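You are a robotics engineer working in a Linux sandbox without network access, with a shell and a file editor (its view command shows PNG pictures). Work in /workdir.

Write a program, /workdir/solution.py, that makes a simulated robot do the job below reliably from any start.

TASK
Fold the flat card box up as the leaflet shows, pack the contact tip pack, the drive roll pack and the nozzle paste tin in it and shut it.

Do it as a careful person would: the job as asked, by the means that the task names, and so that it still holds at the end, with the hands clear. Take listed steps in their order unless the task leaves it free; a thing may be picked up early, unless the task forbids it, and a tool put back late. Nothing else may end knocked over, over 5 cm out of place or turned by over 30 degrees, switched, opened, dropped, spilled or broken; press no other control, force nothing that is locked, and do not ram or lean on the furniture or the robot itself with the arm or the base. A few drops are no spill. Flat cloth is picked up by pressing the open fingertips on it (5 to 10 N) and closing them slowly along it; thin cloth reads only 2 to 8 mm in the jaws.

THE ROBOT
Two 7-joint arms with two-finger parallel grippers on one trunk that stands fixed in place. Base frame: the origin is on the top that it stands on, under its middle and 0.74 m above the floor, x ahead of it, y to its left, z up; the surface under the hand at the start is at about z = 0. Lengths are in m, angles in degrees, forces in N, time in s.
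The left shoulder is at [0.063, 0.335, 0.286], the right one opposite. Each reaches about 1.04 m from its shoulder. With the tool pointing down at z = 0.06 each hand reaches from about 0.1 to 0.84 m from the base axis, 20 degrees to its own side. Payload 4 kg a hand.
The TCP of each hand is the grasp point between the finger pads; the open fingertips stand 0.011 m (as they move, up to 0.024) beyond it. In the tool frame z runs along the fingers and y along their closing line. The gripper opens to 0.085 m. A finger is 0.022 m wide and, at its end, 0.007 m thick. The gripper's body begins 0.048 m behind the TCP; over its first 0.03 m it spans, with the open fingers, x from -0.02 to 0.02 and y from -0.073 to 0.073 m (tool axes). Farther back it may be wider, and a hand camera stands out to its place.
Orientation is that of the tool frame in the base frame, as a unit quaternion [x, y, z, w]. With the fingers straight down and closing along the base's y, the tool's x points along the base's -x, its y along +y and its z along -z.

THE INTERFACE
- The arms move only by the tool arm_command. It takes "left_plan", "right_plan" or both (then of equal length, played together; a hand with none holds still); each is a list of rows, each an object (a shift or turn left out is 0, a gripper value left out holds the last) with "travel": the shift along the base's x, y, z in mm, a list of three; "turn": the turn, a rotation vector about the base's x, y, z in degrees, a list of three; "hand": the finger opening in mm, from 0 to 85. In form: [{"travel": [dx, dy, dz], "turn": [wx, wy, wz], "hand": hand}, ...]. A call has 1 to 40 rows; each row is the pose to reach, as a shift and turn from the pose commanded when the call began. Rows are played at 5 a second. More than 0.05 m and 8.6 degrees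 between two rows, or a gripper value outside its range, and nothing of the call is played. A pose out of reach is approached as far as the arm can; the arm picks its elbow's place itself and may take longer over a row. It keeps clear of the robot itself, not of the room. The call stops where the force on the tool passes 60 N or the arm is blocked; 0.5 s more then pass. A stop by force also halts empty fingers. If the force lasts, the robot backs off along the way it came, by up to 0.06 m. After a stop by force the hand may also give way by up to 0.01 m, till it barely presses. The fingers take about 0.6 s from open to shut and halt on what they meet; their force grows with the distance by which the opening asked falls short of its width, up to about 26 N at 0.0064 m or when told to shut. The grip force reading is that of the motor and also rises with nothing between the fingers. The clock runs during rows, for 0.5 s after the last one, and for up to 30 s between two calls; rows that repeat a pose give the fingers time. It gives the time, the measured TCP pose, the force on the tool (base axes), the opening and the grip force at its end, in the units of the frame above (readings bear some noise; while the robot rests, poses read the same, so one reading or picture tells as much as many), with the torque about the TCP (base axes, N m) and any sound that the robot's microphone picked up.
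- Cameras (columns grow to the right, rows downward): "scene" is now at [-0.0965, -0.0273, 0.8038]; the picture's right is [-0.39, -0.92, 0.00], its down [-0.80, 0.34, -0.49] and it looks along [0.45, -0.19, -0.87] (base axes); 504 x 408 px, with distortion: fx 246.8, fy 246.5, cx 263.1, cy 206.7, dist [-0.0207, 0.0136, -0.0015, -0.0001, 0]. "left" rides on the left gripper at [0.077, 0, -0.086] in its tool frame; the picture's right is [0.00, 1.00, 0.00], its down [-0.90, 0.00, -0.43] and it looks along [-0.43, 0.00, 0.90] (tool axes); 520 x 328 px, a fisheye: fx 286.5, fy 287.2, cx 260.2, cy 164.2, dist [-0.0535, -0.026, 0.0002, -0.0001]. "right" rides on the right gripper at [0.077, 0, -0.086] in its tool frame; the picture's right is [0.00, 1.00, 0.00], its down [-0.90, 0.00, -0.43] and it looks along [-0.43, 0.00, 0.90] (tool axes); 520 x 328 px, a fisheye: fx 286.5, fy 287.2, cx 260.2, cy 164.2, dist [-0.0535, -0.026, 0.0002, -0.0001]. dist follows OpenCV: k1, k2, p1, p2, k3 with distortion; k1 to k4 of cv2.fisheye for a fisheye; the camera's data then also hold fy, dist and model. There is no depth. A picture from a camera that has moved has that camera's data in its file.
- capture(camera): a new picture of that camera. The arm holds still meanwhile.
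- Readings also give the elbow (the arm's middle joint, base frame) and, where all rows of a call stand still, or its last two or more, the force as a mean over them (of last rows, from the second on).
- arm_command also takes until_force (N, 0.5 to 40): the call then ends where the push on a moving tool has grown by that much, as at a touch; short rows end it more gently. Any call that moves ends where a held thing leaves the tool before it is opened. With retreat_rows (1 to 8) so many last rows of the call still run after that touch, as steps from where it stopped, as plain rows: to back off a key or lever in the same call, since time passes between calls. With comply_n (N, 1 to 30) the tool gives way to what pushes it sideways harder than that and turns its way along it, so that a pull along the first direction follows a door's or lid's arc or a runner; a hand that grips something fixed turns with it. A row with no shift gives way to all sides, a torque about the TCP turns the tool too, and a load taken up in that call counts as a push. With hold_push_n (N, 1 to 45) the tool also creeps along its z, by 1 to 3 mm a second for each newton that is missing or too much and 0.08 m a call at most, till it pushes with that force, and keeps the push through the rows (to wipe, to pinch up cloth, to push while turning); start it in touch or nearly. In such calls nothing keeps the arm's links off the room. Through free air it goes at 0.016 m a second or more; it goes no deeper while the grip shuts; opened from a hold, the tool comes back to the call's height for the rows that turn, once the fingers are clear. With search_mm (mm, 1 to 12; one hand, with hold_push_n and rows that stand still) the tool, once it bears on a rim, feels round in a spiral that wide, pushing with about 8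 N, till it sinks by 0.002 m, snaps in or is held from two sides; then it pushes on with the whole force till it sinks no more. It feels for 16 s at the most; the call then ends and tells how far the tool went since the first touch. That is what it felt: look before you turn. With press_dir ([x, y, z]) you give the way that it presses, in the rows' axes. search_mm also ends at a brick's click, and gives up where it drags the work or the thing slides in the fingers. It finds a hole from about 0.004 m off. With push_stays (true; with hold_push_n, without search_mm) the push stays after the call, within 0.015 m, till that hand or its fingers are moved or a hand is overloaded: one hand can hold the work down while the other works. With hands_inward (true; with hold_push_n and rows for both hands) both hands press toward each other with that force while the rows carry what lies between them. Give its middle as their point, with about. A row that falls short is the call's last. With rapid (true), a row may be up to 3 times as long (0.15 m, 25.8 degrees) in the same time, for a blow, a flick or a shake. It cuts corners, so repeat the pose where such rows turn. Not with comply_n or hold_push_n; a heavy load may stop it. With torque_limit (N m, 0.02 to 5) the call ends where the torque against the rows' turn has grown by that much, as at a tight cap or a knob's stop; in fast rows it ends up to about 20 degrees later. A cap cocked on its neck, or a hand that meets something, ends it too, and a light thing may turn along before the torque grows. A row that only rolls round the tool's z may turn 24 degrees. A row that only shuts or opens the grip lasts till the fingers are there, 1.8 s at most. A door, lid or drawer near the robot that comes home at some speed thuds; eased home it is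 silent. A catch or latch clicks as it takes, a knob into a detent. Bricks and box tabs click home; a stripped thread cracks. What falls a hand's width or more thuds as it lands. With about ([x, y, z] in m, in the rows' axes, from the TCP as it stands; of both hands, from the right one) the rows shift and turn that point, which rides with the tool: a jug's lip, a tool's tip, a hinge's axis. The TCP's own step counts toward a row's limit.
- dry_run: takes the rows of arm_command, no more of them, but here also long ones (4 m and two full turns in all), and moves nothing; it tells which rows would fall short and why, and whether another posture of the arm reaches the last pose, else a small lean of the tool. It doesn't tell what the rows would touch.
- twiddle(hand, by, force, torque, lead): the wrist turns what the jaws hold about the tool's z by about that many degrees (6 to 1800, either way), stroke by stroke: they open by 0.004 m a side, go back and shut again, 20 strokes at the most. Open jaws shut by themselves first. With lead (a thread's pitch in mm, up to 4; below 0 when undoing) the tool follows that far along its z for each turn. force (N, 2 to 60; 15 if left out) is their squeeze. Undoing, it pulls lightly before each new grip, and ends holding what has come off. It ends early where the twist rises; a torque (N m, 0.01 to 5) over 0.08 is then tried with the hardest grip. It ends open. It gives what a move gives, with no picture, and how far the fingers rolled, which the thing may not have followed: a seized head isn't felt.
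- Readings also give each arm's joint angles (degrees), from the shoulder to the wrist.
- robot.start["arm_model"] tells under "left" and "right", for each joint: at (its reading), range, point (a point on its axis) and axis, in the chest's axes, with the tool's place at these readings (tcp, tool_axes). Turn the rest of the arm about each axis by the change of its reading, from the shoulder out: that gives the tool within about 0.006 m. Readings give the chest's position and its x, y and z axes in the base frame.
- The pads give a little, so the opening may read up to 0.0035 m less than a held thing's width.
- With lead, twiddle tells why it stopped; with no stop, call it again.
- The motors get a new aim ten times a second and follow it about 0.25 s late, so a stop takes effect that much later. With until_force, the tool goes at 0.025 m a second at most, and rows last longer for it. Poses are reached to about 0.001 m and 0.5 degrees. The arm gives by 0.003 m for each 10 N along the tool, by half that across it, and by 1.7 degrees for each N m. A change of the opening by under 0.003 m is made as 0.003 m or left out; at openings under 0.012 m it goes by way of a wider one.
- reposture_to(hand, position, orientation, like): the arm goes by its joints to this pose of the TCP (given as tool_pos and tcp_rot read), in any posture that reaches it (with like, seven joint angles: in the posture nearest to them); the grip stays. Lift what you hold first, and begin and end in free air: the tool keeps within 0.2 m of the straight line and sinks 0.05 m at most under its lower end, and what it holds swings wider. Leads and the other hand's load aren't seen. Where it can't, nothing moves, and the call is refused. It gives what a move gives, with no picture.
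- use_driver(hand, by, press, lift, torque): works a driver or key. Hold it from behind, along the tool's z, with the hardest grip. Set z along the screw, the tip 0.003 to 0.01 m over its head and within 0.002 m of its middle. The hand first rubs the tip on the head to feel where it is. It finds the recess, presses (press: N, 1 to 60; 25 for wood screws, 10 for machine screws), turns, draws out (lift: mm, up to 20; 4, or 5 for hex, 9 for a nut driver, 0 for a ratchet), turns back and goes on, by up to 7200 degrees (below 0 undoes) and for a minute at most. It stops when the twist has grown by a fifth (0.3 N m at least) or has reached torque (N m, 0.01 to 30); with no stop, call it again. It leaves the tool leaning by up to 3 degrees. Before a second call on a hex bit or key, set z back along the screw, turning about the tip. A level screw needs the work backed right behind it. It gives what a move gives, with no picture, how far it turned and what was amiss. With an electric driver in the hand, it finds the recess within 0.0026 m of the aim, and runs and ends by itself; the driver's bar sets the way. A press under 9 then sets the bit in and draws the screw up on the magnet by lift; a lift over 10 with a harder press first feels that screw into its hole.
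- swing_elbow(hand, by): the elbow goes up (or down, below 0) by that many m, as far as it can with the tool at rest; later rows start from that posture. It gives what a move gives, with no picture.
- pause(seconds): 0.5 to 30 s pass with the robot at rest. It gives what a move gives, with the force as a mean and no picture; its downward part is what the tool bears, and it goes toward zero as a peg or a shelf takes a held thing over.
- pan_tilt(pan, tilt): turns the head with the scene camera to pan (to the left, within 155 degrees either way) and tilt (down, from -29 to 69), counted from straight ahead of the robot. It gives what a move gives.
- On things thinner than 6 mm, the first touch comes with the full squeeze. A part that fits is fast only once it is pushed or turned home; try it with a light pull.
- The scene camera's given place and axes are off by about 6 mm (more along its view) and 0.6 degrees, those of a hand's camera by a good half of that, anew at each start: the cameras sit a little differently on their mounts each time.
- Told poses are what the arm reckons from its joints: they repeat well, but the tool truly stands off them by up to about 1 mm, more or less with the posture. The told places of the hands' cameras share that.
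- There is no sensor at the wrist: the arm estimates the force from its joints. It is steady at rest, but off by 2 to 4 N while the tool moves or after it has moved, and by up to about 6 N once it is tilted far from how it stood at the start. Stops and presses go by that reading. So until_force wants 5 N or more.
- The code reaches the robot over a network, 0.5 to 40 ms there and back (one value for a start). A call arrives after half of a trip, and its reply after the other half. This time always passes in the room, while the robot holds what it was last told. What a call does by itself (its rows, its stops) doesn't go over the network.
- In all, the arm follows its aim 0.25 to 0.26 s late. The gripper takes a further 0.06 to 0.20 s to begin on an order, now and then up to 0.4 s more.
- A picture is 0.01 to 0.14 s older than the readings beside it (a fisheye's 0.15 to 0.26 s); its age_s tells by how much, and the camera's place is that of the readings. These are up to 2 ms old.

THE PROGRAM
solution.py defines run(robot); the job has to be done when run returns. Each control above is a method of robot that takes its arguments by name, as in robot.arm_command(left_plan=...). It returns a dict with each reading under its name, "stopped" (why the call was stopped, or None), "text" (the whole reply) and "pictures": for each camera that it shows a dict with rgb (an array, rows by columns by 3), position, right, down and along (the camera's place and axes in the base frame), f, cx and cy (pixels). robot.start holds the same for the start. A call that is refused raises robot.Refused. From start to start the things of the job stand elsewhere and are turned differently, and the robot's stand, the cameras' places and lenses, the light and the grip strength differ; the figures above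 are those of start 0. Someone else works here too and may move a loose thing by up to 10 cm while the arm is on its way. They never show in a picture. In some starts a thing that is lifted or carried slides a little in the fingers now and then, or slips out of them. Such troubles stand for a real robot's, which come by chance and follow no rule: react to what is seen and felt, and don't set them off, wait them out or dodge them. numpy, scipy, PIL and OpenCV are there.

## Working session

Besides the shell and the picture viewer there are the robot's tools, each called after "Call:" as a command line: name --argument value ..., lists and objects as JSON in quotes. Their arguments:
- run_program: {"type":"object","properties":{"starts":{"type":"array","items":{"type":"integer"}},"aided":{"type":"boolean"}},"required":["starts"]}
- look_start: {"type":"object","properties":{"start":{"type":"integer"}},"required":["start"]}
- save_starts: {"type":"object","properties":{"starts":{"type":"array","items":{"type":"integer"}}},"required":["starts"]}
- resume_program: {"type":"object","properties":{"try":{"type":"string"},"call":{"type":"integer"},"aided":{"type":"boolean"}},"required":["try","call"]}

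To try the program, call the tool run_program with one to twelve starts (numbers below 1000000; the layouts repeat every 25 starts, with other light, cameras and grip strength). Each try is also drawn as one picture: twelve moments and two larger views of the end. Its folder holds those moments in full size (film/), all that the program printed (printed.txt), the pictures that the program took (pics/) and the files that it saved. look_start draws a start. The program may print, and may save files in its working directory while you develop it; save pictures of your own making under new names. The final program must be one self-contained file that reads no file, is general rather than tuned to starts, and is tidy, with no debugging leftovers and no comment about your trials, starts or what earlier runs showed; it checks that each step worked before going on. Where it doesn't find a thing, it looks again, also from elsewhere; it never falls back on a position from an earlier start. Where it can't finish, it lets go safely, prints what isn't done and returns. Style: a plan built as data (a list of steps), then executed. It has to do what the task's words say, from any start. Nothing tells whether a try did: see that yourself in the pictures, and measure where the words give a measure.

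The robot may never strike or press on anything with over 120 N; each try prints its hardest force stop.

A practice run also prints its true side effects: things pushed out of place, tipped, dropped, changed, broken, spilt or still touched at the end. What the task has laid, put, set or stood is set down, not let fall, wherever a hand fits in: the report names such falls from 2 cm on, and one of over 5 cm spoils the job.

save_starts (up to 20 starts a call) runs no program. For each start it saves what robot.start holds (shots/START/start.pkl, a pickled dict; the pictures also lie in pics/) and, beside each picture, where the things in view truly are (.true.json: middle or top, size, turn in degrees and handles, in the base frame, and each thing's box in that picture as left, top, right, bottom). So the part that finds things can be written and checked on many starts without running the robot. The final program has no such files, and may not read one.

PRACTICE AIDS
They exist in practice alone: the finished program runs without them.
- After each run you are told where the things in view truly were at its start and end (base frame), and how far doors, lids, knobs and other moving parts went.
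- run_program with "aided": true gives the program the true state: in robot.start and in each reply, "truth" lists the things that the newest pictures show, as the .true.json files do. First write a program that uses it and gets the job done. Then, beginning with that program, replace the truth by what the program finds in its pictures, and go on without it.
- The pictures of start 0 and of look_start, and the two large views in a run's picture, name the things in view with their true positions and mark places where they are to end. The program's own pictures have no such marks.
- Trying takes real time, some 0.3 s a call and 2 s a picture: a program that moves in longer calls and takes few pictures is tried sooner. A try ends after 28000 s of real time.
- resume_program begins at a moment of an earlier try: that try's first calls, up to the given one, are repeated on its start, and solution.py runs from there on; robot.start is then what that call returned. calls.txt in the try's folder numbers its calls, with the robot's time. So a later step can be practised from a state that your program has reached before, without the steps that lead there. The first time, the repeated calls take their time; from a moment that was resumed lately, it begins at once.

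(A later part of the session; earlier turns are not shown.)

```bash
cd /workdir && cat src/f3_eyes.py
```

```text
# ---------------------------------------------------------------- keeping track of things

HEAD = vec(-120, 0, 800)


class Eyes:
    """Keeps the scene up to date from the cameras."""

    def __init__(self, rig, scene):
        self.rig, self.scene, self.tracker = rig, scene, Tracker(scene)
        self.loose = set()     # creases that have been folded and are free to swing
        self.unseen = {}       # creases that have been worked and not seen since, with their angles before
        self.lost = True       # whether the box has to be looked for afresh
        self.handled = False   # whether it has been handled since the last look
        self.last_seen = {}    # where each item was last found
        self.faced, self.panorama = None, []

    def picture(self, camera):
        hiding = {hand: np.r_[:10] if hand == camera else np.r_[:len(BALL_RADII)] for hand in HANDS}
        balls = np.vstack([np.column_stack([self.rig.body(hand), BALL_RADII])[hiding[hand]] for hand in HANDS] + [TRUNK_BALLS])
        balls = np.vstack([balls] + [(*self.rig.aim[hand][:3, 3], 42) for hand in HANDS if self.rig.is_holding(hand)])
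        reply = self.rig.call("capture", camera=camera)
        log_picture(self, camera, reply)
        return View(self.tracker.cameras[camera], reply["pictures"][camera], self.scene, balls[:, :3], balls[:, 3] + 3)

    def turn_head(self, pan, tilt):
        self.rig.take(self.rig.call("pan_tilt", pan=float(np.clip(pan, -150, 150)), tilt=float(min(tilt, 68))))

    def look(self, point, hands):
        """Pictures from the hands and from the head, which turns toward the point."""
        if self.faced is None or norm(point - self.faced) > 150:
            x, y, z = point - HEAD
            self.turn_head(np.degrees(np.arctan2(y, x)), np.degrees(np.arctan2(-z, np.hypot(x, y))))
            self.faced = point
        self.rig.wait(0.5)
        return [self.picture(camera) for camera in (*hands, "scene")]

    def look_round(self):
        self.faced, self.panorama = None, []
        for pan in (-144, -72, 0, 72, 144):
            self.turn_head(pan, 58)
            self.rig.wait(0.5)
            self.panorama.append(self.picture("scene"))

    def survey(self):
        """Finds the bench, the leaflet, the box and those items that the head can see."""
        scene = self.scene
        self.look_round()
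        if scene.bench is None:
            scene.bench, scene.bench_half = find_bench(self.panorama)
            scene.leaflet = find_leaflet(self.panorama, scene.bench, scene.bench_half - 90, 40)
        self.note_items(self.panorama, [name for name in ITEMS if scene.box is None])
        self.place_box_afresh()

    def sharpen(self):
        """Goes over the first pictures again, once it is known how the cameras sit."""
        self.scene.leaflet = find_leaflet(self.panorama, self.scene.leaflet, (24, 24), 5)
        self.note_items(self.panorama)

    def doubt(self, shift, yaw, expected=()):
        """Takes note that the box has been handled, and of the angles that this was meant to leave."""
        self.handled, self.tracker.spread = True, self.tracker.widened(shift, yaw, dict.fromkeys(self.loose, 3.5))
        for name in expected:
            self.unseen.setdefault(name, self.scene.angles.get(name, 0))
            self.tracker.settle(name, expected[name], 3)
            self.loose.add(name)

    def forget(self):
        """Has everything looked for afresh."""
        self.lost = True
        self.scene.items.clear()

    def lock(self, angles):
        """Takes note of creases that are now held at known angles."""
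        for name, angle in angles.items():
            self.tracker.settle(name, angle, 0.6)
            self.unseen.pop(name, None)
            self.loose.discard(name)

    def trial(self, views, box, expected, shift, creases):
        """A fit that begins with a search over the whole range of the creases, given with their earlier angles."""
        guesses = [{**expected, **{name: before + share * (expected[name] - before) for name, before in creases.items()}}
                   for share in np.linspace(1, 0, 9 if creases else 1)]
        angles, leads = max(guesses, key=lambda angles: agreement(views, box, angles) + 2 * CLEAR_LEAD * (angles is guesses[0])), {}
        for name in sorted(creases, key=CREASES.index):
            angles[name], leads[name] = scan_crease(views, box, angles, name, 360)
        spread = self.tracker.widened(shift, shift / 4, {name: 3 if lead > CLEAR_LEAD else 8 for name, lead in leads.items()})
        return self.tracker.fit(views, box, angles, spread), leads

    def trials(self, views, boxes, shifts):
        """Rounds of fits from these places, which take ever less for granted."""
        expected = self.scene.angles
        doubtful = {**{name: expected[name] for name in self.loose}, **self.unseen}
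        for shift, creases in [(shift, self.unseen) for shift in shifts] + [(6, doubtful)]:
            yield [self.trial(views, box, expected, shift, creases) for box in boxes]
        if self.unseen:
            rough = [rough_fit(views, box, expected, list(self.unseen)) for box in boxes]
            yield [self.trial(views, box, angles, 4, {name: angles[name] for name in doubtful}) for box, angles in rough]

    def locate(self, views, boxes, shifts):
        """Takes over the best fit of the box to the views; the box is lost if none matches them."""
        fits = []
        for trials in self.trials(views, boxes, shifts):
            fits += trials
            fit, leads = max(fits, key=lambda trial: trial[0].match - 0.003 * len(trial[1]))
            if fit.match > 0.88:
                break
        self.lost = fit.match < 0.8
        if not self.lost:
            self.tracker.adopt(fit)
            for name in leads:
                angle, lead = scan_crease(views, fit.box, fit.angles, name, 18)
                self.tracker.settle(name, angle, 2 if lead > CLEAR_LEAD else 8)
                if min(lead, leads[name] + 2) > CLEAR_LEAD:
                    self.unseen.pop(name, None)
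        log_leads(self, leads, fit)
        log_box(self, f'{len(boxes)}x{len(fits)//len(boxes)}')

    def place_box_afresh(self):
        """Finds the box in the head's pictures, whichever way round it lies."""
        views = sorted(self.panorama, key=lambda view: -view.at(view.card, bench_points(self.scene, 20)).sum())[:2]
        self.locate(views, find_box(views, self.scene), [12])
        self.handled = True
        if self.lost:
            raise Trouble("the box does not look as it should")

    def watch_box(self, hands, within=np.inf):
        """Sees where the box is and how it is folded; it is a setback if it is not within so much of where it was."""
        before = self.scene.box
        views, self.handled = self.look(apply(before, 60 * Y), hands), False
        self.locate(views, [before], [1.5, 12])
        if self.lost or apart(before, self.scene.box) @ vec(1, 2) > within:
            raise Trouble("the box is not where it was")
        self.check_items(views)
        return views

    def note_items(self, views, names=ITEMS):
        """Looks for the items all over the bench; gives those that it finds."""
        spots = bench_points(self.scene, 8, 14)
        found = {name: find_item(views, name, spots[self.scene.inset(spots) > 25]) for name in names}
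        found = {name: frame for name, frame in found.items() if frame is not None and self.scene.inset(frame[:3, 3]) > 0}
        self.scene.items.update(found)
        self.last_seen.update(found)
        log_items(self, found)
        return found

    def check_items(self, views):
        """Forgets an item's place if the table is bare there, and looks for it again."""
        for name, frame in list(self.scene.items.items()):
            if max(view.at(-view.kind, apply(frame, item_points(ITEMS[name], -9, 9))).mean() for view in views) > 0.75:
                del self.scene.items[name]
                log('   gone', name)
                self.note_items(views, [name])

    def spot_item(self, name, point, hands):
        return name in self.note_items(self.look(point, hands), [name])

    def watch_item(self, name, hand, within):
        """How the item's place differs from what was known, as a shift and turn; it is a setback if that is much."""
        before = self.scene.place_of(name)
        del self.scene.items[name]
        if not self.spot_item(name, before[:3, 3], [hand]):
            raise Trouble(f"the {name} is no longer there")
        now = self.scene.items[name]
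        spin = 0 if ITEMS[name].round else (yaw_of(now) - yaw_of(before) + 90) % 180 - 90
        if apart(before, now)[0] > within or abs(spin) > 20:
            raise Trouble(f"the {name} is not where it was")
        return flat_pose(*now[:2, 3], yaw_of(before) + spin) @ np.linalg.inv(before)

    def item_in_box(self, name):
        """The item's frame in the box frame, if it is seen to lie in the box."""
        box = self.scene.box
        found = find_item(self.look(box[:3, 3], HANDS), name, apply(box, patch(*[np.arange(-64, 65, 8)] * 2, 17)))
        return None if found is None else np.linalg.inv(box) @ found

    def likely_places(self, name):
        """Where the head saw most of the item's colour, then the middles of the parts of the bench that it did not see bare."""
        scene, spots = self.scene, bench_points(self.scene, 10, 9)
        spots = spots[(scene.distance(spots) > 15) & (scene.inset(spots) > 30)]
        tint = np.max([view.at(view.tints[name] * ~view.blind_pixels(), spots) for view in self.panorama], 0)
        places = [spots[tint.argmax()]]
        bare = np.max([view.at(-view.kind, spots) for view in self.panorama], 0)
        spots = spots[(bare < 0.5) & (scene.box_distance(spots) > 20)][::2]
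        while len(spots) and len(places) < 9:
            near = norm(spots[:, None] - spots) < 170
            cluster = near[near.sum(1).argmax()]
            places.append(spots[cluster].mean(0))
            spots = spots[~cluster]
        return places
```

Call:
run_program --starts '[13312,14338,15364,16390,17416,18442,19468,20494,21520,22546,23572,24598]'

```text
start 13312: the program ran to its end; ended at 1842 s after 1165 calls; force stops 0; side effects: none; picture: runs/098_start13312/film.png
truly, at the start (base frame, m): flat card box middle [0.281, -0.35, 0.002], turned 39.0 degrees; contact tip pack middle [0.43, -0.714, 0.009], turned -146.0 degrees; flat card box inside top [0.28, -0.348, 0.003], turned 39.0 degrees; drive roll pack middle [0.392, -0.583, 0.009], turned -179.0 degrees; nozzle paste tin middle [0.612, -0.626, 0.01], turned -98.0 degrees; leaflet middle [0.491, -0.063, 0.133], turned -47.0 degrees; flat card box inner wall middle [0.383, -0.476, 0.002], turned to -0.0 degrees (shut 90.0, open 0.0); flat card box wall top middle [0.365, -0.453, 0.002], turned to -0.0 degrees (shut 90.0, open 0.0); flat card box front wall middle [0.346, -0.43, 0.002], turned to -0.0 degrees (shut 90.0, open 0.0); flat card box left front ear middle [0.258, -0.5, 0.002], turned to -0.0 degrees (shut 90.0, open 0.0); flat card box right front ear middle [0.434, -0.358, 0.002], turned to -0.0 degrees (shut 90.0, open 0.0); flat card box right back ear middle [0.305, -0.199, 0.002], turned to 0.0 degrees (shut 90.0, open 0.0); flat card box right side middle [0.369, -0.278, 0.002], turned to -0.0 degrees (shut 90.0, open 0.0); flat card box left side middle [0.193, -0.421, 0.002], turned to -0.0 degrees (shut 90.0, open 0.0); flat card box right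 lid wing middle [0.232, -0.126, 0.002], turned to 0.0 degrees (shut 90.0, open 0.0)
truly, at the end (base frame, m): flat card box middle [0.43, -0.365, 0.002], turned 74.0 degrees; contact tip pack middle [0.43, -0.714, 0.009], turned -146.0 degrees; flat card box inside top [0.428, -0.364, 0.003], turned 74.0 degrees; drive roll pack middle [0.392, -0.583, 0.009], turned -179.0 degrees; nozzle paste tin middle [0.612, -0.626, 0.01], turned -98.0 degrees; flat card box left side middle [0.406, -0.448, 0.028], turned to 91.3 degrees (shut 90.0, open 0.0); flat card box left back ear middle [0.344, -0.399, 0.027], turned to 91.5 degrees (shut 90.0, open 0.0); flat card box wall top middle [0.5, -0.385, 0.055], turned to 82.7 degrees (shut 90.0, open 0.0); leaflet middle [0.491, -0.063, 0.133], turned -47.0 degrees; flat card box inner wall middle [0.497, -0.384, 0.029], turned to 96.4 degrees (shut 90.0, open 0.0); flat card box front wall middle [0.503, -0.386, 0.028], turned to 89.5 degrees (shut 90.0, open 0.0); flat card box right lid wing middle [0.264, -0.234, 0.049], turned to 93.1 degrees (shut 90.0, open 0.0); flat card box left lid wing middle [0.22, -0.39, 0.049], turned to 92.1 degrees (shut 90.0, open 0.0); flat card box back wall middle [0.33, -0.337, 0.005], turned to 6.6 degrees (shut 90.0, open 0.0); flat card box lid flap middle [0.172, -0.292, 0.071], turned to 68.4 degrees (shut 90.0, open 0.0); flat card box right back ear middle [0.376, -0.29, 0.028], turned to 91.6 degrees (shut 90.0, open 0.0)
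truly, parts that move: flat card box inner wall turns from 90 (shut) to 0 (open) degrees: -0 at the start, -0 to 109.3 on the way, 96.4 at the end; flat card box wall top turns from 90 (shut) to 0 (open) degrees: -0 at the start, -0 to 97 on the way, 82.7 at the end; flat card box front wall turns from 90 (shut) to 0 (open) degrees: -0 at the start, -0 to 90.5 on the way, 89.5 at the end; flat card box left front ear turns from 90 (shut) to 0 (open) degrees: -0 at the start, -73.6 to 172 on the way, 89.6 at the end; flat card box right front ear turns from 90 (shut) to 0 (open) degrees: -0 at the start, -76.1 to 172 on the way, 89.6 at the end; flat card box right back ear turns from 90 (shut) to 0 (open) degrees: 0 at the start, -76.1 to 172 on the way, 91.6 at the end; flat card box right side turns from 90 (shut) to 0 (open) degrees: -0 at the start, -0 to 160.3 on the way, 90.6 at the end; flat card box left side turns from 90 (shut) to 0 (open) degrees: -0 at the start, -0 to 159.5 on the way, 91.3 at the end
Done: raise the right side
Done: raise the left side
Done: fold the right front ear in
Done: fold the left front ear in
Done: fold the right back ear in
Done: fold the left back ear in
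Done: roll the front wall over the ears and lock it
Done: bend the lid's flap up as a handle
Done: fold the back wall up and lay the lid back
Done: fold the lid's flap
Done: fold the lid's right wing
Done: fold the lid's left wing
Setback: the contact tip pack is no longer there
Setback: the contact tip pack is nowhere to be seen
Once more: pack the contact tip pack
Setback: the contact tip pack is no longer there
Setback: the contact tip pack is nowhere to be seen
Setback: the contact tip pack is nowhere to be seen
Once more: pack the contact tip pack
Setback: the contact tip pack is no longer there
Once more: pack the contact tip pack
Setback: the contact tip pack is no longer there
Once more: pack the contact tip pack
Setback: the contact tip pack is no longer there
Once more: pack the contact tip pack
Setback: the contact tip pack is no longer there
Not done: pack the contact tip pack
Not done: pack the drive roll pack
Not done: pack the nozzle paste tin
Not done: shut the lid and tuck it in

start 14338: the program ran to its end; ended at 1070 s after 723 calls; force stops 0; side effects: none; picture: runs/098_start14338/film.png
truly, at the start (base frame, m): flat card box middle [0.085, -0.167, 0.002], turned -177.0 degrees; contact tip pack middle [0.155, 0.272, 0.009], turned 142.0 degrees; flat card box inside top [0.085, -0.168, 0.003], turned -177.0 degrees; drive roll pack middle [0.246, 0.243, 0.009], turned -83.0 degrees; nozzle paste tin middle [0.131, 0.107, 0.01], turned -119.0 degrees; flat card box left front ear middle [0.193, -0.059, 0.002], turned to -0.0 degrees (shut 90.0, open 0.0); flat card box left side middle [0.198, -0.161, 0.002], turned to -0.0 degrees (shut 90.0, open 0.0); flat card box inner wall middle [0.077, -0.004, 0.002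], turned to -0.0 degrees (shut 90.0, open 0.0); flat card box wall top middle [0.078, -0.034, 0.002], turned to -0.0 degrees (shut 90.0, open 0.0)
truly, at the end (base frame, m): flat card box back wall middle [0.256, 0.001, 0.028], turned to 87.6 degrees (shut 90.0, open 0.0); flat card box left lid wing middle [0.288, 0.106, 0.035], turned to 92.5 degrees (shut 90.0, open 0.0); flat card box lid middle [0.22, 0.062, 0.055], turned to 92.1 degrees (shut 90.0, open 0.0); flat card box left side middle [0.291, 0.112, 0.028], turned to 90.5 degrees (shut 90.0, open 0.0); flat card box wall top middle [0.179, 0.132, 0.055], turned to 82.6 degrees (shut 90.0, open 0.0); flat card box right lid wing middle [0.148, 0.024, 0.035], turned to 92.3 degrees (shut 90.0, open 0.0); flat card box right side middle [0.142, 0.025, 0.028], turned to 90.5 degrees (shut 90.0, open 0.0); flat card box lid flap middle [0.184, 0.124, 0.033], turned to 87.6 degrees (shut 90.0, open 0.0); flat card box inner wall middle [0.181, 0.128, 0.029], turned to 96.5 degrees (shut 90.0, open 0.0); flat card box front wall middle [0.178, 0.134, 0.028], turned to 89.5 degrees (shut 90.0, open 0.0)
truly, parts that move: flat card box left front ear turns from 90 (shut) to 0 (open) degrees: -0 at the start, -73 to 172 on the way, 89.6 at the end; flat card box left side turns from 90 (shut) to 0 (open) degrees: -0 at the start, -0 to 159.3 on the way, 90.5 at the end; flat card box inner wall turns from 90 (shut) to 0 (open) degrees: -0 at the start, -0 to 108.1 on the way, 96.5 at the end; flat card box wall top turns from 90 (shut) to 0 (open) degrees: -0 at the start, -0 to 98.5 on the way, 82.6 at the end; flat card box left lid wing turns from 90 (shut) to 0 (open) degrees: 0 at the start, 0 to 157.9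 on the way, 92.5 at the end; flat card box left back ear turns from 90 (shut) to 0 (open) degrees: 0 at the start, -73 to 172 on the way, 90.1 at the end; flat card box lid flap turns from 90 (shut) to 0 (open) degrees: 0 at the start, -20.6 to 119 on the way, 87.6 at the end; flat card box back wall turns from 90 (shut) to 0 (open) degrees: -0 at the start, -1.2 to 90.5 on the way, 87.6 at the end
Done: raise the left side
Done: raise the right side
Done: fold the left front ear in
Done: fold the right front ear in
Done: fold the right back ear in
Done: fold the left back ear in
Done: roll the front wall over the ears and lock it
Done: bend the lid's flap up as a handle
Done: fold the back wall up and lay the lid back
Done: fold the lid's flap
Done: fold the lid's right wing
Done: fold the lid's left wing
Done: pack the contact tip pack
Done: pack the drive roll pack
Done: pack the nozzle paste tin
Done: shut the lid and tuck it in

start 15364: the program ran to its end; ended at 937 s after 635 calls; force stops 0; side effects: none; picture: runs/098_start15364/film.png
truly, at the start (base frame, m): flat card box middle [0.301, -0.362, 0.002], turned 66.0 degrees; contact tip pack middle [0.337, -0.615, 0.009], turned 99.0 degrees; flat card box inside top [0.299, -0.362, 0.003], turned 66.0 degrees; drive roll pack middle [0.418, -0.551, 0.009], turned 99.0 degrees; nozzle paste tin middle [0.485, -0.642, 0.01], turned -180.0 degrees; leaflet middle [0.561, -0.154, 0.133], turned -33.0 degrees; flat card box left front ear middle [0.349, -0.507, 0.002], turned to -0.0 degrees (shut 90.0, open 0.0); flat card box wall top middle [0.423, -0.416, 0.002], turned to -0.0 degrees (shut 90.0, open 0.0); flat card box inner wall middle [0.45, -0.428, 0.002], turned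 to -0.0 degrees (shut 90.0, open 0.0); flat card box front wall middle [0.396, -0.404, 0.002], turned to -0.0 degrees (shut 90.0, open 0.0); flat card box left side middle [0.256, -0.466, 0.002], turned to -0.0 degrees (shut 90.0, open 0.0); flat card box right side middle [0.347, -0.259, 0.002], turned to -0.0 degrees (shut 90.0, open 0.0); flat card box right front ear middle [0.44, -0.3, 0.002], turned to -0.0 degrees (shut 90.0, open 0.0); flat card box right back ear middle [0.253, -0.218, 0.002], turned to 0.0 degrees (shut 90.0, open 0.0); flat card box left back ear middle [0.162, -0.425, 0.002], turned to 0.0 degrees (shut 90.0, open 0.0); flat card box back wall middle [0.206, -0.321, 0.002], turned to -0.0 degrees (shut 90.0, open 0.0)
truly, at the end (base frame, m): flat card box left lid wing middle [0.403, -0.452, 0.032], turned to 92.1 degrees (shut 90.0, open 0.0); flat card box left side middle [0.406, -0.458, 0.028], turned to 90.9 degrees (shut 90.0, open 0.0); leaflet middle [0.561, -0.154, 0.133], turned -33.0 degrees; flat card box wall top middle [0.507, -0.407, 0.055], turned to 82.3 degrees (shut 90.0, open 0.0); flat card box lid middle [0.433, -0.376, 0.053], turned to 93.7 degrees (shut 90.0, open 0.0); flat card box inner wall middle [0.503, -0.406, 0.029], turned to 96.8 degrees (shut 90.0, open 0.0); flat card box lid flap middle [0.499, -0.404, 0.029], turned to 86.1 degrees (shut 90.0, open 0.0); flat card box front wall middle [0.51, -0.409, 0.028], turned to 89.5 degrees (shut 90.0, open 0.0); flat card box back wall middle [0.367, -0.349, 0.028], turned to 87.8 degrees (shut 90.0, open 0.0)
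truly, parts that move: flat card box left front ear turns from 90 (shut) to 0 (open) degrees: -0 at the start, -71.1 to 172.1 on the way, 89.6 at the end; flat card box wall top turns from 90 (shut) to 0 (open) degrees: -0 at the start, -0 to 98.4 on the way, 82.3 at the end; flat card box inner wall turns from 90 (shut) to 0 (open) degrees: -0 at the start, -0 to 107.9 on the way, 96.8 at the end; flat card box front wall turns from 90 (shut) to 0 (open) degrees: -0 at the start, -0.1 to 90.6 on the way, 89.5 at the end; flat card box left side turns from 90 (shut) to 0 (open) degrees: -0 at the start, -0 to 158.7 on the way, 90.9 at the end; flat card box right side turns from 90 (shut) to 0 (open) degrees: -0 at the start, -0 to 159.1 on the way, 90.9 at the end; flat card box right front ear turns from 90 (shut) to 0 (open) degrees: -0 at the start, -72.4 to 172 on the way, 89.6 at the end; flat card box right back ear turns from 90 (shut) to 0 (open) degrees: 0 at the start, -72.3 to 172 on the way, 90.7 at the end
Done: raise the right side
Done: raise the left side
Done: fold the right back ear in
Done: fold the right front ear in
Done: fold the left front ear in
Done: fold the left back ear in
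Done: roll the front wall over the ears and lock it
Done: bend the lid's flap up as a handle
Done: fold the back wall up and lay the lid back
Done: fold the lid's flap
Done: fold the lid's right wing
Done: fold the lid's left wing
Done: pack the contact tip pack
Done: pack the drive roll pack
Done: pack the nozzle paste tin
Done: shut the lid and tuck it in

start 16390: the program ran to its end; ended at 919 s after 625 calls; force stops 0; side effects: none; picture: runs/098_start16390/film.png
truly, at the start (base frame, m): flat card box middle [0.293, -0.336, 0.002], turned 67.0 degrees; contact tip pack middle [0.39, -0.644, 0.009], turned -110.0 degrees; flat card box inside top [0.292, -0.335, 0.003], turned 67.0 degrees; drive roll pack middle [0.484, -0.592, 0.009], turned 177.0 degrees; nozzle paste tin middle [0.279, -0.549, 0.01], turned 110.0 degrees; leaflet middle [0.516, -0.125, 0.133], turned -53.0 degrees; flat card box right front ear middle [0.432, -0.272, 0.002], turned to -0.0 degrees (shut 90.0, open 0.0); flat card box left side middle [0.249, -0.44, 0.002], turned to -0.0 degrees (shut 90.0, open 0.0); flat card box left front ear middle [0.344, -0.48, 0.002], turned to -0.0 degrees (shut 90.0, open 0.0); flat card box right side middle [0.337, -0.232, 0.002], turned to -0.0 degrees (shut 90.0, open 0.0); flat card box left back ear middle [0.155, -0.4, 0.002], turned to 0.0 degrees (shut 90.0, open 0.0)
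truly, at the end (base frame, m): leaflet middle [0.516, -0.125, 0.133], turned -53.0 degrees
truly, parts that move: flat card box right front ear turns from 90 (shut) to 0 (open) degrees: -0 at the start, -76.6 to 172 on the way, 89.6 at the end; flat card box left side turns from 90 (shut) to 0 (open) degrees: -0 at the start, -0 to 159.5 on the way, 91.1 at the end; flat card box left front ear turns from 90 (shut) to 0 (open) degrees: -0 at the start, -73.6 to 172 on the way, 89.6 at the end; flat card box right side turns from 90 (shut) to 0 (open) degrees: -0 at the start, -0 to 160.4 on the way, 90.8 at the end; flat card box left back ear turns from 90 (shut) to 0 (open) degrees: 0 at the start, -73.5 to 172 on the way, 90.8 at the end; flat card box right back ear turns from 90 (shut) to 0 (open) degrees: 0 at the start, -76.5 to 172 on the way, 90.6 at the end; flat card box front wall turns from 90 (shut) to 0 (open) degrees: -0 at the start, -0 to 90.5 on the way, 89.6 at the end; flat card box wall top turns from 90 (shut) to 0 (open) degrees: -0 at the start, -0 to 96.7 on the way, 80.1 at the end
Done: raise the right side
Done: raise the left side
Done: fold the right back ear in
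Done: fold the left front ear in
Done: fold the right front ear in
Done: fold the left back ear in
Done: roll the front wall over the ears and lock it
Done: bend the lid's flap up as a handle
Done: fold the back wall up and lay the lid back
Done: fold the lid's left wing
Done: fold the lid's flap
Done: fold the lid's right wing
Done: pack the contact tip pack
Done: pack the drive roll pack
Done: pack the nozzle paste tin
Done: shut the lid and tuck it in

start 17416: the program ran to its end; ended at 1102 s after 717 calls; force stops 0; side effects: none; picture: runs/098_start17416/film.png
truly, at the start (base frame, m): flat card box middle [0.12, -0.17, 0.002], turned -163.0 degrees; contact tip pack middle [0.213, 0.136, 0.009], turned -141.0 degrees; flat card box inside top [0.121, -0.172, 0.003], turned -163.0 degrees; drive roll pack middle [0.135, 0.139, 0.009], turned -85.0 degrees; nozzle paste tin middle [0.174, 0.324, 0.01], turned -31.0 degrees; flat card box left back ear middle [0.258, -0.236, 0.002], turned to 0.0 degrees (shut 90.0, open 0.0); flat card box left side middle [0.229, -0.138, 0.002], turned to -0.0 degrees (shut 90.0, open 0.0); flat card box left lid wing middle [0.277, -0.337, 0.002], turned to 0.0 degrees (shut 90.0, open 0.0); flat card box left front ear middle [0.199, -0.04, 0.002], turned to -0.0 degrees (shut 90.0, open 0.0); flat card box back wall middle [0.15, -0.269, 0.002], turned to -0.0 degrees (shut 90.0, open 0.0)
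truly, at the end (base frame, m): flat card box middle [0.239, -0.012, 0.002], turned 179.0 degrees; flat card box wall top middle [0.241, 0.062, 0.055], turned to 80.6 degrees (shut 90.0, open 0.0); flat card box front wall middle [0.241, 0.065, 0.028], turned to 89.6 degrees (shut 90.0, open 0.0); flat card box inner wall middle [0.24, 0.058, 0.03], turned to 98.6 degrees (shut 90.0, open 0.0); flat card box lid flap middle [0.24, 0.053, 0.031], turned to 86.9 degrees (shut 90.0, open 0.0); flat card box left side middle [0.325, -0.014, 0.028], turned to 90.7 degrees (shut 90.0, open 0.0); flat card box lid middle [0.239, -0.019, 0.054], turned to 92.9 degrees (shut 90.0, open 0.0); flat card box back wall middle [0.237, -0.09, 0.028], turned to 87.7 degrees (shut 90.0, open 0.0); flat card box right side middle [0.153, -0.01, 0.028], turned to 90.8 degrees (shut 90.0, open 0.0)
truly, parts that move: flat card box left back ear turns from 90 (shut) to 0 (open) degrees: 0 at the start, -71.1 to 172.1 on the way, 90.2 at the end; flat card box left side turns from 90 (shut) to 0 (open) degrees: -0 at the start, -0 to 158.7 on the way, 90.7 at the end; flat card box left lid wing turns from 90 (shut) to 0 (open) degrees: 0 at the start, 0 to 159.6 on the way, 93.2 at the end; flat card box left front ear turns from 90 (shut) to 0 (open) degrees: -0 at the start, -71.2 to 172.1 on the way, 89.6 at the end; flat card box back wall turns from 90 (shut) to 0 (open) degrees: -0 at the start, -0.6 to 90.5 on the way, 87.7 at the end; flat card box lid flap turns from 90 (shut) to 0 (open) degrees: 0 at the start, -20.3 to 118.4 on the way, 86.9 at the end; flat card box lid turns from 90 (shut) to 0 (open) degrees: 0 at the start, -1 to 92.9 on the way, 92.9 at the end; flat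 card box front wall turns from 90 (shut) to 0 (open) degrees: -0 at the start, -0.1 to 91 on the way, 89.6 at the end
Done: raise the left side
Done: raise the right side
Done: fold the left back ear in
Done: fold the left front ear in
Done: fold the right front ear in
Done: fold the right back ear in
Done: roll the front wall over the ears and lock it
Done: bend the lid's flap up as a handle
Done: fold the back wall up and lay the lid back
Done: fold the lid's left wing
Done: fold the lid's flap
Done: fold the lid's right wing
Done: pack the contact tip pack
Done: pack the drive roll pack
Done: pack the nozzle paste tin
Done: shut the lid and tuck it in

start 18442: the program ran to its end; ended at 1167 s after 760 calls; force stops 0; side effects: none; picture: runs/098_start18442/film.png
truly, at the start (base frame, m): flat card box middle [0.172, -0.17, 0.002], turned 162.0 degrees; contact tip pack middle [0.203, 0.308, 0.009], turned 42.0 degrees; flat card box inside top [0.171, -0.171, 0.003], turned 162.0 degrees; drive roll pack middle [0.208, 0.163, 0.009], turned -157.0 degrees; nozzle paste tin middle [0.037, 0.095, 0.01], turned -129.0 degrees; flat card box left front ear middle [0.311, -0.108, 0.002], turned to -0.0 degrees (shut 90.0, open 0.0); flat card box inner wall middle [0.223, -0.015, 0.002], turned to -0.0 degrees (shut 90.0, open 0.0); flat card box wall top middle [0.214, -0.043, 0.002], turned to -0.0 degrees (shut 90.0, open 0.0); flat card box front wall middle [0.204, -0.072, 0.002], turned to -0.0 degrees (shut 90.0, open 0.0); flat card box left side middle [0.279, -0.206, 0.002], turned to -0.0 degrees (shut 90.0, open 0.0); flat card box right front ear middle [0.097, -0.037, 0.002], turned to -0.0 degrees (shut 90.0, open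 0.0); flat card box left back ear middle [0.246, -0.303, 0.002], turned to 0.0 degrees (shut 90.0, open 0.0)
truly, at the end (base frame, m): flat card box middle [0.224, -0.001, 0.002], turned -180.0 degrees; flat card box wall top middle [0.224, 0.073, 0.055], turned to 78.8 degrees (shut 90.0, open 0.0); flat card box front wall middle [0.224, 0.076, 0.028], turned to 89.6 degrees (shut 90.0, open 0.0); flat card box inner wall middle [0.224, 0.069, 0.03], turned to 100.3 degrees (shut 90.0, open 0.0); flat card box lid flap middle [0.224, 0.064, 0.032], turned to 87.3 degrees (shut 90.0, open 0.0); flat card box lid middle [0.224, -0.008, 0.054], turned to 92.5 degrees (shut 90.0, open 0.0); flat card box left side middle [0.31, -0.001, 0.028], turned to 90.7 degrees (shut 90.0, open 0.0); flat card box back wall middle [0.224, -0.078, 0.028], turned to 87.7 degrees (shut 90.0, open 0.0); flat card box right side middle [0.138, -0.001, 0.028], turned to 90.3 degrees (shut 90.0, open 0.0)
truly, parts that move: flat card box left front ear turns from 90 (shut) to 0 (open) degrees: -0 at the start, -73.4 to 172.1 on the way, 89.6 at the end; flat card box inner wall turns from 90 (shut) to 0 (open) degrees: -0 at the start, -0 to 110.5 on the way, 100.3 at the end; flat card box wall top turns from 90 (shut) to 0 (open) degrees: -0 at the start, -0 to 89.4 on the way, 78.8 at the end; flat card box front wall turns from 90 (shut) to 0 (open) degrees: -0 at the start, -0.1 to 90.5 on the way, 89.6 at the end; flat card box left side turns from 90 (shut) to 0 (open) degrees: -0 at the start, -0 to 159.5 on the way, 90.7 at the end; flat card box right front ear turns from 90 (shut) to 0 (open) degrees: -0 at the start, -72 to 172.1 on the way, 89.6 at the end; flat card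 box left back ear turns from 90 (shut) to 0 (open) degrees: 0 at the start, -73.4 to 172.1 on the way, 90.6 at the end; flat card box left lid wing turns from 90 (shut) to 0 (open) degrees: 0 at the start, 0 to 157.2 on the way, 92 at the end
Done: raise the right side
Done: raise the left side
Done: fold the left back ear in
Done: fold the right front ear in
Done: fold the left front ear in
Done: fold the right back ear in
Once more: roll the front wall over the ears and lock it
Done: roll the front wall over the ears and lock it
Done: bend the lid's flap up as a handle
Done: fold the back wall up and lay the lid back
Done: fold the lid's left wing
Done: fold the lid's flap
Done: fold the lid's right wing
Done: pack the contact tip pack
Done: pack the drive roll pack
Done: pack the nozzle paste tin
Done: shut the lid and tuck it in

start 19468: the program ran to its end; ended at 1036 s after 685 calls; force stops 0; side effects: none; picture: runs/098_start19468/film.png
truly, at the start (base frame, m): flat card box middle [0.095, -0.137, 0.002], turned -179.0 degrees; contact tip pack middle [0.225, 0.176, 0.009], turned 38.0 degrees; flat card box inside top [0.095, -0.138, 0.003], turned -179.0 degrees; drive roll pack middle [0.099, 0.143, 0.009], turned 174.0 degrees; nozzle paste tin middle [0.004, 0.205, 0.01], turned -13.0 degrees; flat card box left front ear middle [0.207, -0.033, 0.002], turned to -0.0 degrees (shut 90.0, open 0.0); flat card box left side middle [0.208, -0.136, 0.002], turned to -0.0 degrees (shut 90.0, open 0.0); flat card box wall top middle [0.094, -0.004, 0.002], turned to -0.0 degrees (shut 90.0, open 0.0); flat card box inner wall middle [0.093, 0.026, 0.002], turned to -0.0 degrees (shut 90.0, open 0.0); flat card box front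 wall middle [0.094, -0.033, 0.002], turned to -0.0 degrees (shut 90.0, open 0.0); flat card box left back ear middle [0.209, -0.238, 0.002], turned to 0.0 degrees (shut 90.0, open 0.0)
truly, at the end (base frame, m): flat card box middle [0.236, -0.003, 0.002], turned -180.0 degrees; flat card box wall top middle [0.236, 0.07, 0.055], turned to 80.0 degrees (shut 90.0, open 0.0); flat card box front wall middle [0.236, 0.073, 0.028], turned to 89.6 degrees (shut 90.0, open 0.0); flat card box inner wall middle [0.236, 0.066, 0.03], turned to 99.1 degrees (shut 90.0, open 0.0); flat card box lid flap middle [0.236, 0.062, 0.031], turned to 87.1 degrees (shut 90.0, open 0.0); flat card box left side middle [0.323, -0.003, 0.028], turned to 90.8 degrees (shut 90.0, open 0.0); flat card box lid middle [0.237, -0.01, 0.054], turned to 92.7 degrees (shut 90.0, open 0.0); flat card box back wall middle [0.237, -0.081, 0.028], turned to 87.7 degrees (shut 90.0, open 0.0); flat card box right side middle [0.15, -0.004, 0.028], turned to 90.7 degrees (shut 90.0, open 0.0)
truly, parts that move: flat card box left front ear turns from 90 (shut) to 0 (open) degrees: -0 at the start, -73.1 to 172.1 on the way, 89.6 at the end; flat card box left side turns from 90 (shut) to 0 (open) degrees: -0 at the start, -0 to 159.3 on the way, 90.8 at the end; flat card box wall top turns from 90 (shut) to 0 (open) degrees: -0 at the start, -0 to 95.9 on the way, 80 at the end; flat card box inner wall turns from 90 (shut) to 0 (open) degrees: -0 at the start, -0 to 109.9 on the way, 99.1 at the end; flat card box front wall turns from 90 (shut) to 0 (open) degrees: -0 at the start, -0.1 to 90.6 on the way, 89.6 at the end; flat card box left back ear turns from 90 (shut) to 0 (open) degrees: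 0 at the start, -73.1 to 172.1 on the way, 90.8 at the end; flat card box left lid wing turns from 90 (shut) to 0 (open) degrees: 0 at the start, 0 to 159.7 on the way, 92.9 at the end; flat card box back wall turns from 90 (shut) to 0 (open) degrees: -0 at the start, -0.3 to 90.5 on the way, 87.7 at the end
Done: raise the left side
Done: raise the right side
Done: fold the left front ear in
Done: fold the left back ear in
Done: fold the right back ear in
Done: fold the right front ear in
Done: roll the front wall over the ears and lock it
Done: bend the lid's flap up as a handle
Done: fold the back wall up and lay the lid back
Done: fold the lid's left wing
Done: fold the lid's flap
Done: fold the lid's right wing
Done: pack the contact tip pack
Done: pack the drive roll pack
Done: pack the nozzle paste tin
Done: shut the lid and tuck it in

start 20494: the program ran to its end; ended at 965 s after 624 calls; force stops 0; side effects: none; picture: runs/098_start20494/film.png
truly, at the start (base frame, m): flat card box middle [0.28, -0.384, 0.002], turned 74.0 degrees; contact tip pack middle [0.565, -0.532, 0.009], turned 9.0 degrees; flat card box inside top [0.278, -0.384, 0.003], turned 74.0 degrees; drive roll pack middle [0.435, -0.594, 0.009], turned 133.0 degrees; nozzle paste tin middle [0.57, -0.669, 0.01], turned -154.0 degrees; flat card box left front ear middle [0.347, -0.521, 0.002], turned to -0.0 degrees (shut 90.0, open 0.0); flat card box inner wall middle [0.436, -0.429, 0.002], turned to -0.0 degrees (shut 90.0, open 0.0); leaflet middle [0.505, -0.148, 0.133], turned -35.0 degrees; flat card box wall top middle [0.408, -0.421, 0.002], turned to -0.0 degrees (shut 90.0, open 0.0); flat card box front wall middle [0.379, -0.413, 0.002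], turned to -0.0 degrees (shut 90.0, open 0.0); flat card box left side middle [0.249, -0.493, 0.002], turned to -0.0 degrees (shut 90.0, open 0.0); flat card box right front ear middle [0.409, -0.304, 0.002], turned to -0.0 degrees (shut 90.0, open 0.0); flat card box right side middle [0.311, -0.275, 0.002], turned to -0.0 degrees (shut 90.0, open 0.0); flat card box right back ear middle [0.212, -0.247, 0.002], turned to 0.0 degrees (shut 90.0, open 0.0); flat card box left back ear middle [0.15, -0.465, 0.002], turned to 0.0 degrees (shut 90.0, open 0.0)
truly, at the end (base frame, m): flat card box middle [0.341, -0.319, 0.002], turned -124.0 degrees; flat card box right lid wing middle [0.298, -0.388, 0.035], turned to 92.9 degrees (shut 90.0, open 0.0); flat card box right side middle [0.292, -0.39, 0.028], turned to 91.2 degrees (shut 90.0, open 0.0); flat card box lid middle [0.346, -0.323, 0.055], turned to 92.1 degrees (shut 90.0, open 0.0); flat card box back wall middle [0.405, -0.363, 0.028], turned to 87.7 degrees (shut 90.0, open 0.0); flat card box wall top middle [0.28, -0.278, 0.055], turned to 79.8 degrees (shut 90.0, open 0.0); flat card box lid flap middle [0.287, -0.283, 0.033], turned to 87.6 degrees (shut 90.0, open 0.0); flat card box inner wall middle [0.283, -0.28, 0.03], turned to 99.3 degrees (shut 90.0, open 0.0); flat card box front wall middle [0.277, -0.276, 0.028], turned to 89.6 degrees (shut 90.0, open 0.0); leaflet middle [0.505, -0.148, 0.133], turned -35.0 degrees; flat card box left side middle [0.389, -0.248, 0.028], turned to 90.0 degrees (shut 90.0, open 0.0)
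truly, parts that move: flat card box left front ear turns from 90 (shut) to 0 (open) degrees: -0 at the start, -72.4 to 172 on the way, 89.6 at the end; flat card box inner wall turns from 90 (shut) to 0 (open) degrees: -0 at the start, -0 to 109.3 on the way, 99.3 at the end; flat card box wall top turns from 90 (shut) to 0 (open) degrees: -0 at the start, -0 to 92 on the way, 79.8 at the end; flat card box front wall turns from 90 (shut) to 0 (open) degrees: -0 at the start, -0.1 to 91.2 on the way, 89.6 at the end; flat card box left side turns from 90 (shut) to 0 (open) degrees: -0 at the start, -0 to 159.1 on the way, 90 at the end; flat card box right front ear turns from 90 (shut) to 0 (open) degrees: -0 at the start, -74.6 to 172 on the way, 89.6 at the end; flat card box right side turns from 90 (shut) to 0 (open) degrees: -0 at the start, -0 to 159.8 on the way, 91.2 at the end; flat card box right back ear turns from 90 (shut) to 0 (open) degrees: 0 at the start, -74.6 to 172 on the way, 90.9 at the end
Done: raise the right side
Done: raise the left side
Done: fold the left front ear in
Done: fold the right back ear in
Done: fold the left back ear in
Done: fold the right front ear in
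Done: roll the front wall over the ears and lock it
Done: bend the lid's flap up as a handle
Done: fold the back wall up and lay the lid back
Done: fold the lid's left wing
Done: fold the lid's flap
Done: fold the lid's right wing
Done: pack the contact tip pack
Done: pack the drive roll pack
Done: pack the nozzle paste tin
Done: shut the lid and tuck it in

start 21520: the program ran to its end; ended at 1097 s after 731 calls; force stops 0; side effects: none; picture: runs/098_start21520/film.png
truly, at the start (base frame, m): flat card box middle [0.15, 0.168, 0.002], turned 171.0 degrees; contact tip pack middle [0.253, 0.497, 0.009], turned 29.0 degrees; flat card box inside top [0.149, 0.166, 0.003], turned 171.0 degrees; drive roll pack middle [0.145, 0.636, 0.009], turned -132.0 degrees; nozzle paste tin middle [0.168, 0.452, 0.01], turned 74.0 degrees; flat card box left back ear middle [0.245, 0.049, 0.002], turned to 0.0 degrees (shut 90.0, open 0.0); flat card box left side middle [0.262, 0.15, 0.002], turned to -0.0 degrees (shut 90.0, open 0.0); flat card box left lid wing middle [0.219, -0.05, 0.002], turned to 0.0 degrees (shut 90.0, open 0.0); flat card box left front ear middle [0.277, 0.252, 0.002], turned to -0.0 degrees (shut 90.0, open 0.0); flat card box back wall middle [0.134, 0.066, 0.002], turned to -0.0 degrees (shut 90.0, open 0.0); flat card box lid middle [0.119, -0.031, 0.002], turned to 0.0 degrees (shut 90.0, open 0.0); flat card box front wall middle [0.166, 0.27, 0.002], turned to -0.0 degrees (shut 90.0, open 0.0)
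truly, at the end (base frame, m): flat card box right lid wing middle [0.317, 0.014, 0.033], turned to 92.7 degrees (shut 90.0, open 0.0); flat card box right side middle [0.323, 0.01, 0.028], turned to 90.6 degrees (shut 90.0, open 0.0); flat card box lid middle [0.236, 0.009, 0.053], turned to 93.1 degrees (shut 90.0, open 0.0); flat card box wall top middle [0.244, -0.071, 0.055], turned to 79.2 degrees (shut 90.0, open 0.0); flat card box back wall middle [0.229, 0.079, 0.028], turned to 87.7 degrees (shut 90.0, open 0.0); flat card box front wall middle [0.244, -0.074, 0.028], turned to 89.6 degrees (shut 90.0, open 0.0); flat card box inner wall middle [0.244, -0.067, 0.03], turned to 99.9 degrees (shut 90.0, open 0.0); flat card box left side middle [0.151, -0.006, 0.028], turned to 90.7 degrees (shut 90.0, open 0.0)
truly, parts that move: flat card box left back ear turns from 90 (shut) to 0 (open) degrees: 0 at the start, -70.3 to 172.1 on the way, 90.7 at the end; flat card box left side turns from 90 (shut) to 0 (open) degrees: -0 at the start, -0 to 158.5 on the way, 90.7 at the end; flat card box left lid wing turns from 90 (shut) to 0 (open) degrees: 0 at the start, 0 to 158.3 on the way, 92.6 at the end; flat card box left front ear turns from 90 (shut) to 0 (open) degrees: -0 at the start, -70.3 to 172.1 on the way, 89.6 at the end; flat card box back wall turns from 90 (shut) to 0 (open) degrees: -0 at the start, -0.1 to 90.6 on the way, 87.7 at the end; flat card box lid turns from 90 (shut) to 0 (open) degrees: 0 at the start, -0.4 to 93.1 on the way, 93.1 at the end; flat card box front wall turns from 90 (shut) to 0 (open) degrees: -0 at the start, -0.1 to 90.6 on the way, 89.6 at the end; flat card box inner wall turns from 90 (shut) to 0 (open) degrees: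 -0 at the start, -0 to 108.3 on the way, 99.9 at the end
Done: raise the right side
Setback: the box cannot be slid to its place
Done: raise the left side
Done: fold the right front ear in
Done: fold the left front ear in
Done: fold the left back ear in
Done: fold the right back ear in
Done: roll the front wall over the ears and lock it
Done: bend the lid's flap up as a handle
Done: fold the back wall up and lay the lid back
Done: fold the lid's flap
Done: fold the lid's right wing
Done: fold the lid's left wing
Done: pack the contact tip pack
Setback: the drive roll pack is not where it was
Once more: pack the drive roll pack
Done: pack the drive roll pack
Done: pack the nozzle paste tin
Done: shut the lid and tuck it in

start 22546: the program ran to its end; ended at 1026 s after 655 calls; force stops 0; side effects: none; picture: runs/098_start22546/film.png
truly, at the start (base frame, m): flat card box middle [0.286, -0.297, 0.002], turned 32.0 degrees; contact tip pack middle [0.618, -0.59, 0.009], turned 107.0 degrees; flat card box inside top [0.285, -0.296, 0.003], turned 32.0 degrees; drive roll pack middle [0.428, -0.588, 0.009], turned 65.0 degrees; nozzle paste tin middle [0.453, -0.678, 0.01], turned -154.0 degrees; leaflet middle [0.461, -0.061, 0.133], turned -56.0 degrees; flat card box right back ear middle [0.326, -0.15, 0.002], turned to 0.0 degrees (shut 90.0, open 0.0); flat card box right side middle [0.381, -0.236, 0.002], turned to -0.0 degrees (shut 90.0, open 0.0); flat card box right lid wing middle [0.262, -0.07, 0.002], turned to 0.0 degrees (shut 90.0, open 0.0); flat card box left front ear middle [0.245, -0.444, 0.002], turned to -0.0 degrees (shut 90.0, open 0.0); flat card box right front ear middle [0.436, -0.323, 0.002], turned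 to -0.0 degrees (shut 90.0, open 0.0)
truly, at the end (base frame, m): flat card box middle [0.249, -0.213, 0.002], turned -164.0 degrees; leaflet middle [0.461, -0.061, 0.133], turned -56.0 degrees; flat card box wall top middle [0.229, -0.142, 0.055], turned to 79.8 degrees (shut 90.0, open 0.0); flat card box front wall middle [0.228, -0.139, 0.028], turned to 89.6 degrees (shut 90.0, open 0.0); flat card box inner wall middle [0.23, -0.146, 0.03], turned to 99.3 degrees (shut 90.0, open 0.0); flat card box lid flap middle [0.231, -0.15, 0.032], turned to 87.2 degrees (shut 90.0, open 0.0); flat card box left side middle [0.332, -0.189, 0.028], turned to 90.7 degrees (shut 90.0, open 0.0); flat card box lid middle [0.251, -0.22, 0.054], turned to 92.5 degrees (shut 90.0, open 0.0); flat card box right lid wing middle [0.172, -0.239, 0.034], turned to 92.2 degrees (shut 90.0, open 0.0); flat card box right side middle [0.166, -0.236, 0.028], turned to 90.9 degrees (shut 90.0, open 0.0)
truly, parts that move: flat card box right back ear turns from 90 (shut) to 0 (open) degrees: 0 at the start, -75.9 to 172 on the way, 90.7 at the end; flat card box right side turns from 90 (shut) to 0 (open) degrees: -0 at the start, -0 to 160.2 on the way, 90.9 at the end; flat card box right lid wing turns from 90 (shut) to 0 (open) degrees: 0 at the start, 0 to 157.4 on the way, 92.2 at the end; flat card box left front ear turns from 90 (shut) to 0 (open) degrees: -0 at the start, -76.5 to 172 on the way, 89.6 at the end; flat card box right front ear turns from 90 (shut) to 0 (open) degrees: -0 at the start, -75.9 to 172 on the way, 89.6 at the end; flat card box back wall turns from 90 (shut) to 0 (open) degrees: -0 at the start, -0.6 to 90.5 on the way, 87.7 at the end; flat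 card box left back ear turns from 90 (shut) to 0 (open) degrees: 0 at the start, -76.5 to 172 on the way, 90.6 at the end; flat card box lid turns from 90 (shut) to 0 (open) degrees: 0 at the start, -0.8 to 92.6 on the way, 92.5 at the end
Done: raise the right side
Done: raise the left side
Done: fold the right back ear in
Done: fold the left back ear in
Done: fold the right front ear in
Done: fold the left front ear in
Done: roll the front wall over the ears and lock it
Done: bend the lid's flap up as a handle
Done: fold the back wall up and lay the lid back
Done: fold the lid's left wing
Done: fold the lid's flap
Done: fold the lid's right wing
Done: pack the contact tip pack
Done: pack the drive roll pack
Done: pack the nozzle paste tin
Done: shut the lid and tuck it in

start 23572: the program ran to its end; ended at 1081 s after 705 calls; force stops 0; side effects: none; picture: runs/098_start23572/film.png
truly, at the start (base frame, m): flat card box middle [0.284, -0.459, 0.002], turned 31.0 degrees; contact tip pack middle [0.592, -0.578, 0.009], turned -149.0 degrees; flat card box inside top [0.284, -0.458, 0.003], turned 31.0 degrees; drive roll pack middle [0.48, -0.704, 0.009], turned 59.0 degrees; nozzle paste tin middle [0.465, -0.544, 0.01], turned -100.0 degrees; flat card box inner wall middle [0.369, -0.598, 0.002], turned to -0.0 degrees (shut 90.0, open 0.0); flat card box right front ear middle [0.434, -0.488, 0.002], turned to -0.0 degrees (shut 90.0, open 0.0); flat card box wall top middle [0.354, -0.573, 0.002], turned to -0.0 degrees (shut 90.0, open 0.0); leaflet middle [0.517, -0.232, 0.133], turned -56.0 degrees; flat card box front wall middle [0.338, -0.548, 0.002], turned to -0.0 degrees (shut 90.0, open 0.0); flat card box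 right side middle [0.381, -0.4, 0.002], turned to -0.0 degrees (shut 90.0, open 0.0); flat card box left front ear middle [0.241, -0.606, 0.002], turned to -0.0 degrees (shut 90.0, open 0.0); flat card box left side middle [0.188, -0.518, 0.002], turned to -0.0 degrees (shut 90.0, open 0.0); flat card box right back ear middle [0.327, -0.313, 0.002], turned to 0.0 degrees (shut 90.0, open 0.0); flat card box back wall middle [0.231, -0.371, 0.002], turned to -0.0 degrees (shut 90.0, open 0.0)
truly, at the end (base frame, m): leaflet middle [0.517, -0.232, 0.133], turned -56.0 degrees
truly, parts that move: flat card box inner wall turns from 90 (shut) to 0 (open) degrees: -0 at the start, -0 to 110.4 on the way, 100.1 at the end; flat card box right front ear turns from 90 (shut) to 0 (open) degrees: -0 at the start, -75.7 to 172.1 on the way, 89.6 at the end; flat card box wall top turns from 90 (shut) to 0 (open) degrees: -0 at the start, -0 to 96.1 on the way, 79 at the end; flat card box front wall turns from 90 (shut) to 0 (open) degrees: -0 at the start, -0.1 to 90.5 on the way, 89.6 at the end; flat card box right side turns from 90 (shut) to 0 (open) degrees: -0 at the start, -0 to 160.2 on the way, 90.7 at the end; flat card box left front ear turns from 90 (shut) to 0 (open) degrees: -0 at the start, -72.4 to 172.1 on the way, 89.6 at the end; flat card box left side turns from 90 (shut) to 0 (open) degrees: -0 at the start, -0 to 159.1 on the way, 91 at the end; flat card box right back ear turns from 90 (shut) to 0 (open) degrees: 0 at the start, -75.7 to 172.1 on the way, 90.6 at the end
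Done: raise the right side
Done: raise the left side
Done: fold the left back ear in
Done: fold the right back ear in
Done: fold the right front ear in
Done: fold the left front ear in
Done: roll the front wall over the ears and lock it
Done: bend the lid's flap up as a handle
Done: fold the back wall up and lay the lid back
Done: fold the lid's left wing
Done: fold the lid's flap
Done: fold the lid's right wing
Done: pack the contact tip pack
Done: pack the drive roll pack
Done: pack the nozzle paste tin
Done: shut the lid and tuck it in

start 24598: the program ran to its end; ended at 1108 s after 712 calls; force stops 0; side effects: none; picture: runs/098_start24598/film.png
truly, at the start (base frame, m): flat card box middle [0.285, -0.389, 0.002], turned 67.0 degrees; contact tip pack middle [0.421, -0.58, 0.009], turned 138.0 degrees; flat card box inside top [0.283, -0.389, 0.003], turned 67.0 degrees; drive roll pack middle [0.578, -0.458, 0.009], turned 43.0 degrees; nozzle paste tin middle [0.557, -0.653, 0.01], turned 24.0 degrees; leaflet middle [0.43, -0.158, 0.133], turned -42.0 degrees; flat card box left front ear middle [0.336, -0.533, 0.002], turned to -0.0 degrees (shut 90.0, open 0.0); flat card box inner wall middle [0.435, -0.452, 0.002], turned to -0.0 degrees (shut 90.0, open 0.0); flat card box wall top middle [0.408, -0.441, 0.002], turned to -0.0 degrees (shut 90.0, open 0.0); flat card box front wall middle [0.38, -0.429, 0.002], turned to -0.0 degrees (shut 90.0, open 0.0); flat card box left side middle [0.241, -0.494, 0.002], turned to -0.0 degrees (shut 90.0, open 0.0); flat card box right front ear middle [0.423, -0.325, 0.002], turned to -0.0 degrees (shut 90.0, open 0.0)
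truly, at the end (base frame, m): flat card box middle [0.284, -0.463, 0.002], turned -131.0 degrees; leaflet middle [0.43, -0.158, 0.133], turned -42.0 degrees
truly, parts that move: flat card box left front ear turns from 90 (shut) to 0 (open) degrees: -0 at the start, -73.3 to 172 on the way, 89.6 at the end; flat card box inner wall turns from 90 (shut) to 0 (open) degrees: -0 at the start, -0 to 109.2 on the way, 98.8 at the end; flat card box wall top turns from 90 (shut) to 0 (open) degrees: -0 at the start, -0 to 92 on the way, 80.3 at the end; flat card box front wall turns from 90 (shut) to 0 (open) degrees: -0 at the start, -0.1 to 90.5 on the way, 89.6 at the end; flat card box left side turns from 90 (shut) to 0 (open) degrees: -0 at the start, -0 to 159.4 on the way, 90.8 at the end; flat card box right front ear turns from 90 (shut) to 0 (open) degrees: -0 at the start, -71.5 to 172 on the way, 89.6 at the end; flat card box left back ear turns from 90 (shut) to 0 (open) degrees: 0 at the start, -73.3 to 172 on the way, 91.1 at the end; flat card box left lid wing turns from 90 (shut) to 0 (open) degrees: 0 at the start, 0 to 158.8 on the way, 92.8 at the end
Done: raise the right side
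Done: raise the left side
Done: fold the right back ear in
Done: fold the left front ear in
Done: fold the left back ear in
Done: fold the right front ear in
Done: roll the front wall over the ears and lock it
Done: bend the lid's flap up as a handle
Done: set the drive roll pack aside
Done: set the contact tip pack aside
Done: fold the back wall up and lay the lid back
Done: fold the lid's flap
Done: fold the lid's left wing
Done: fold the lid's right wing
Done: pack the contact tip pack
Setback: the fingers did not close on the drive roll pack
Once more: pack the drive roll pack
Done: pack the drive roll pack
Done: pack the nozzle paste tin
Done: shut the lid and tuck it in
```

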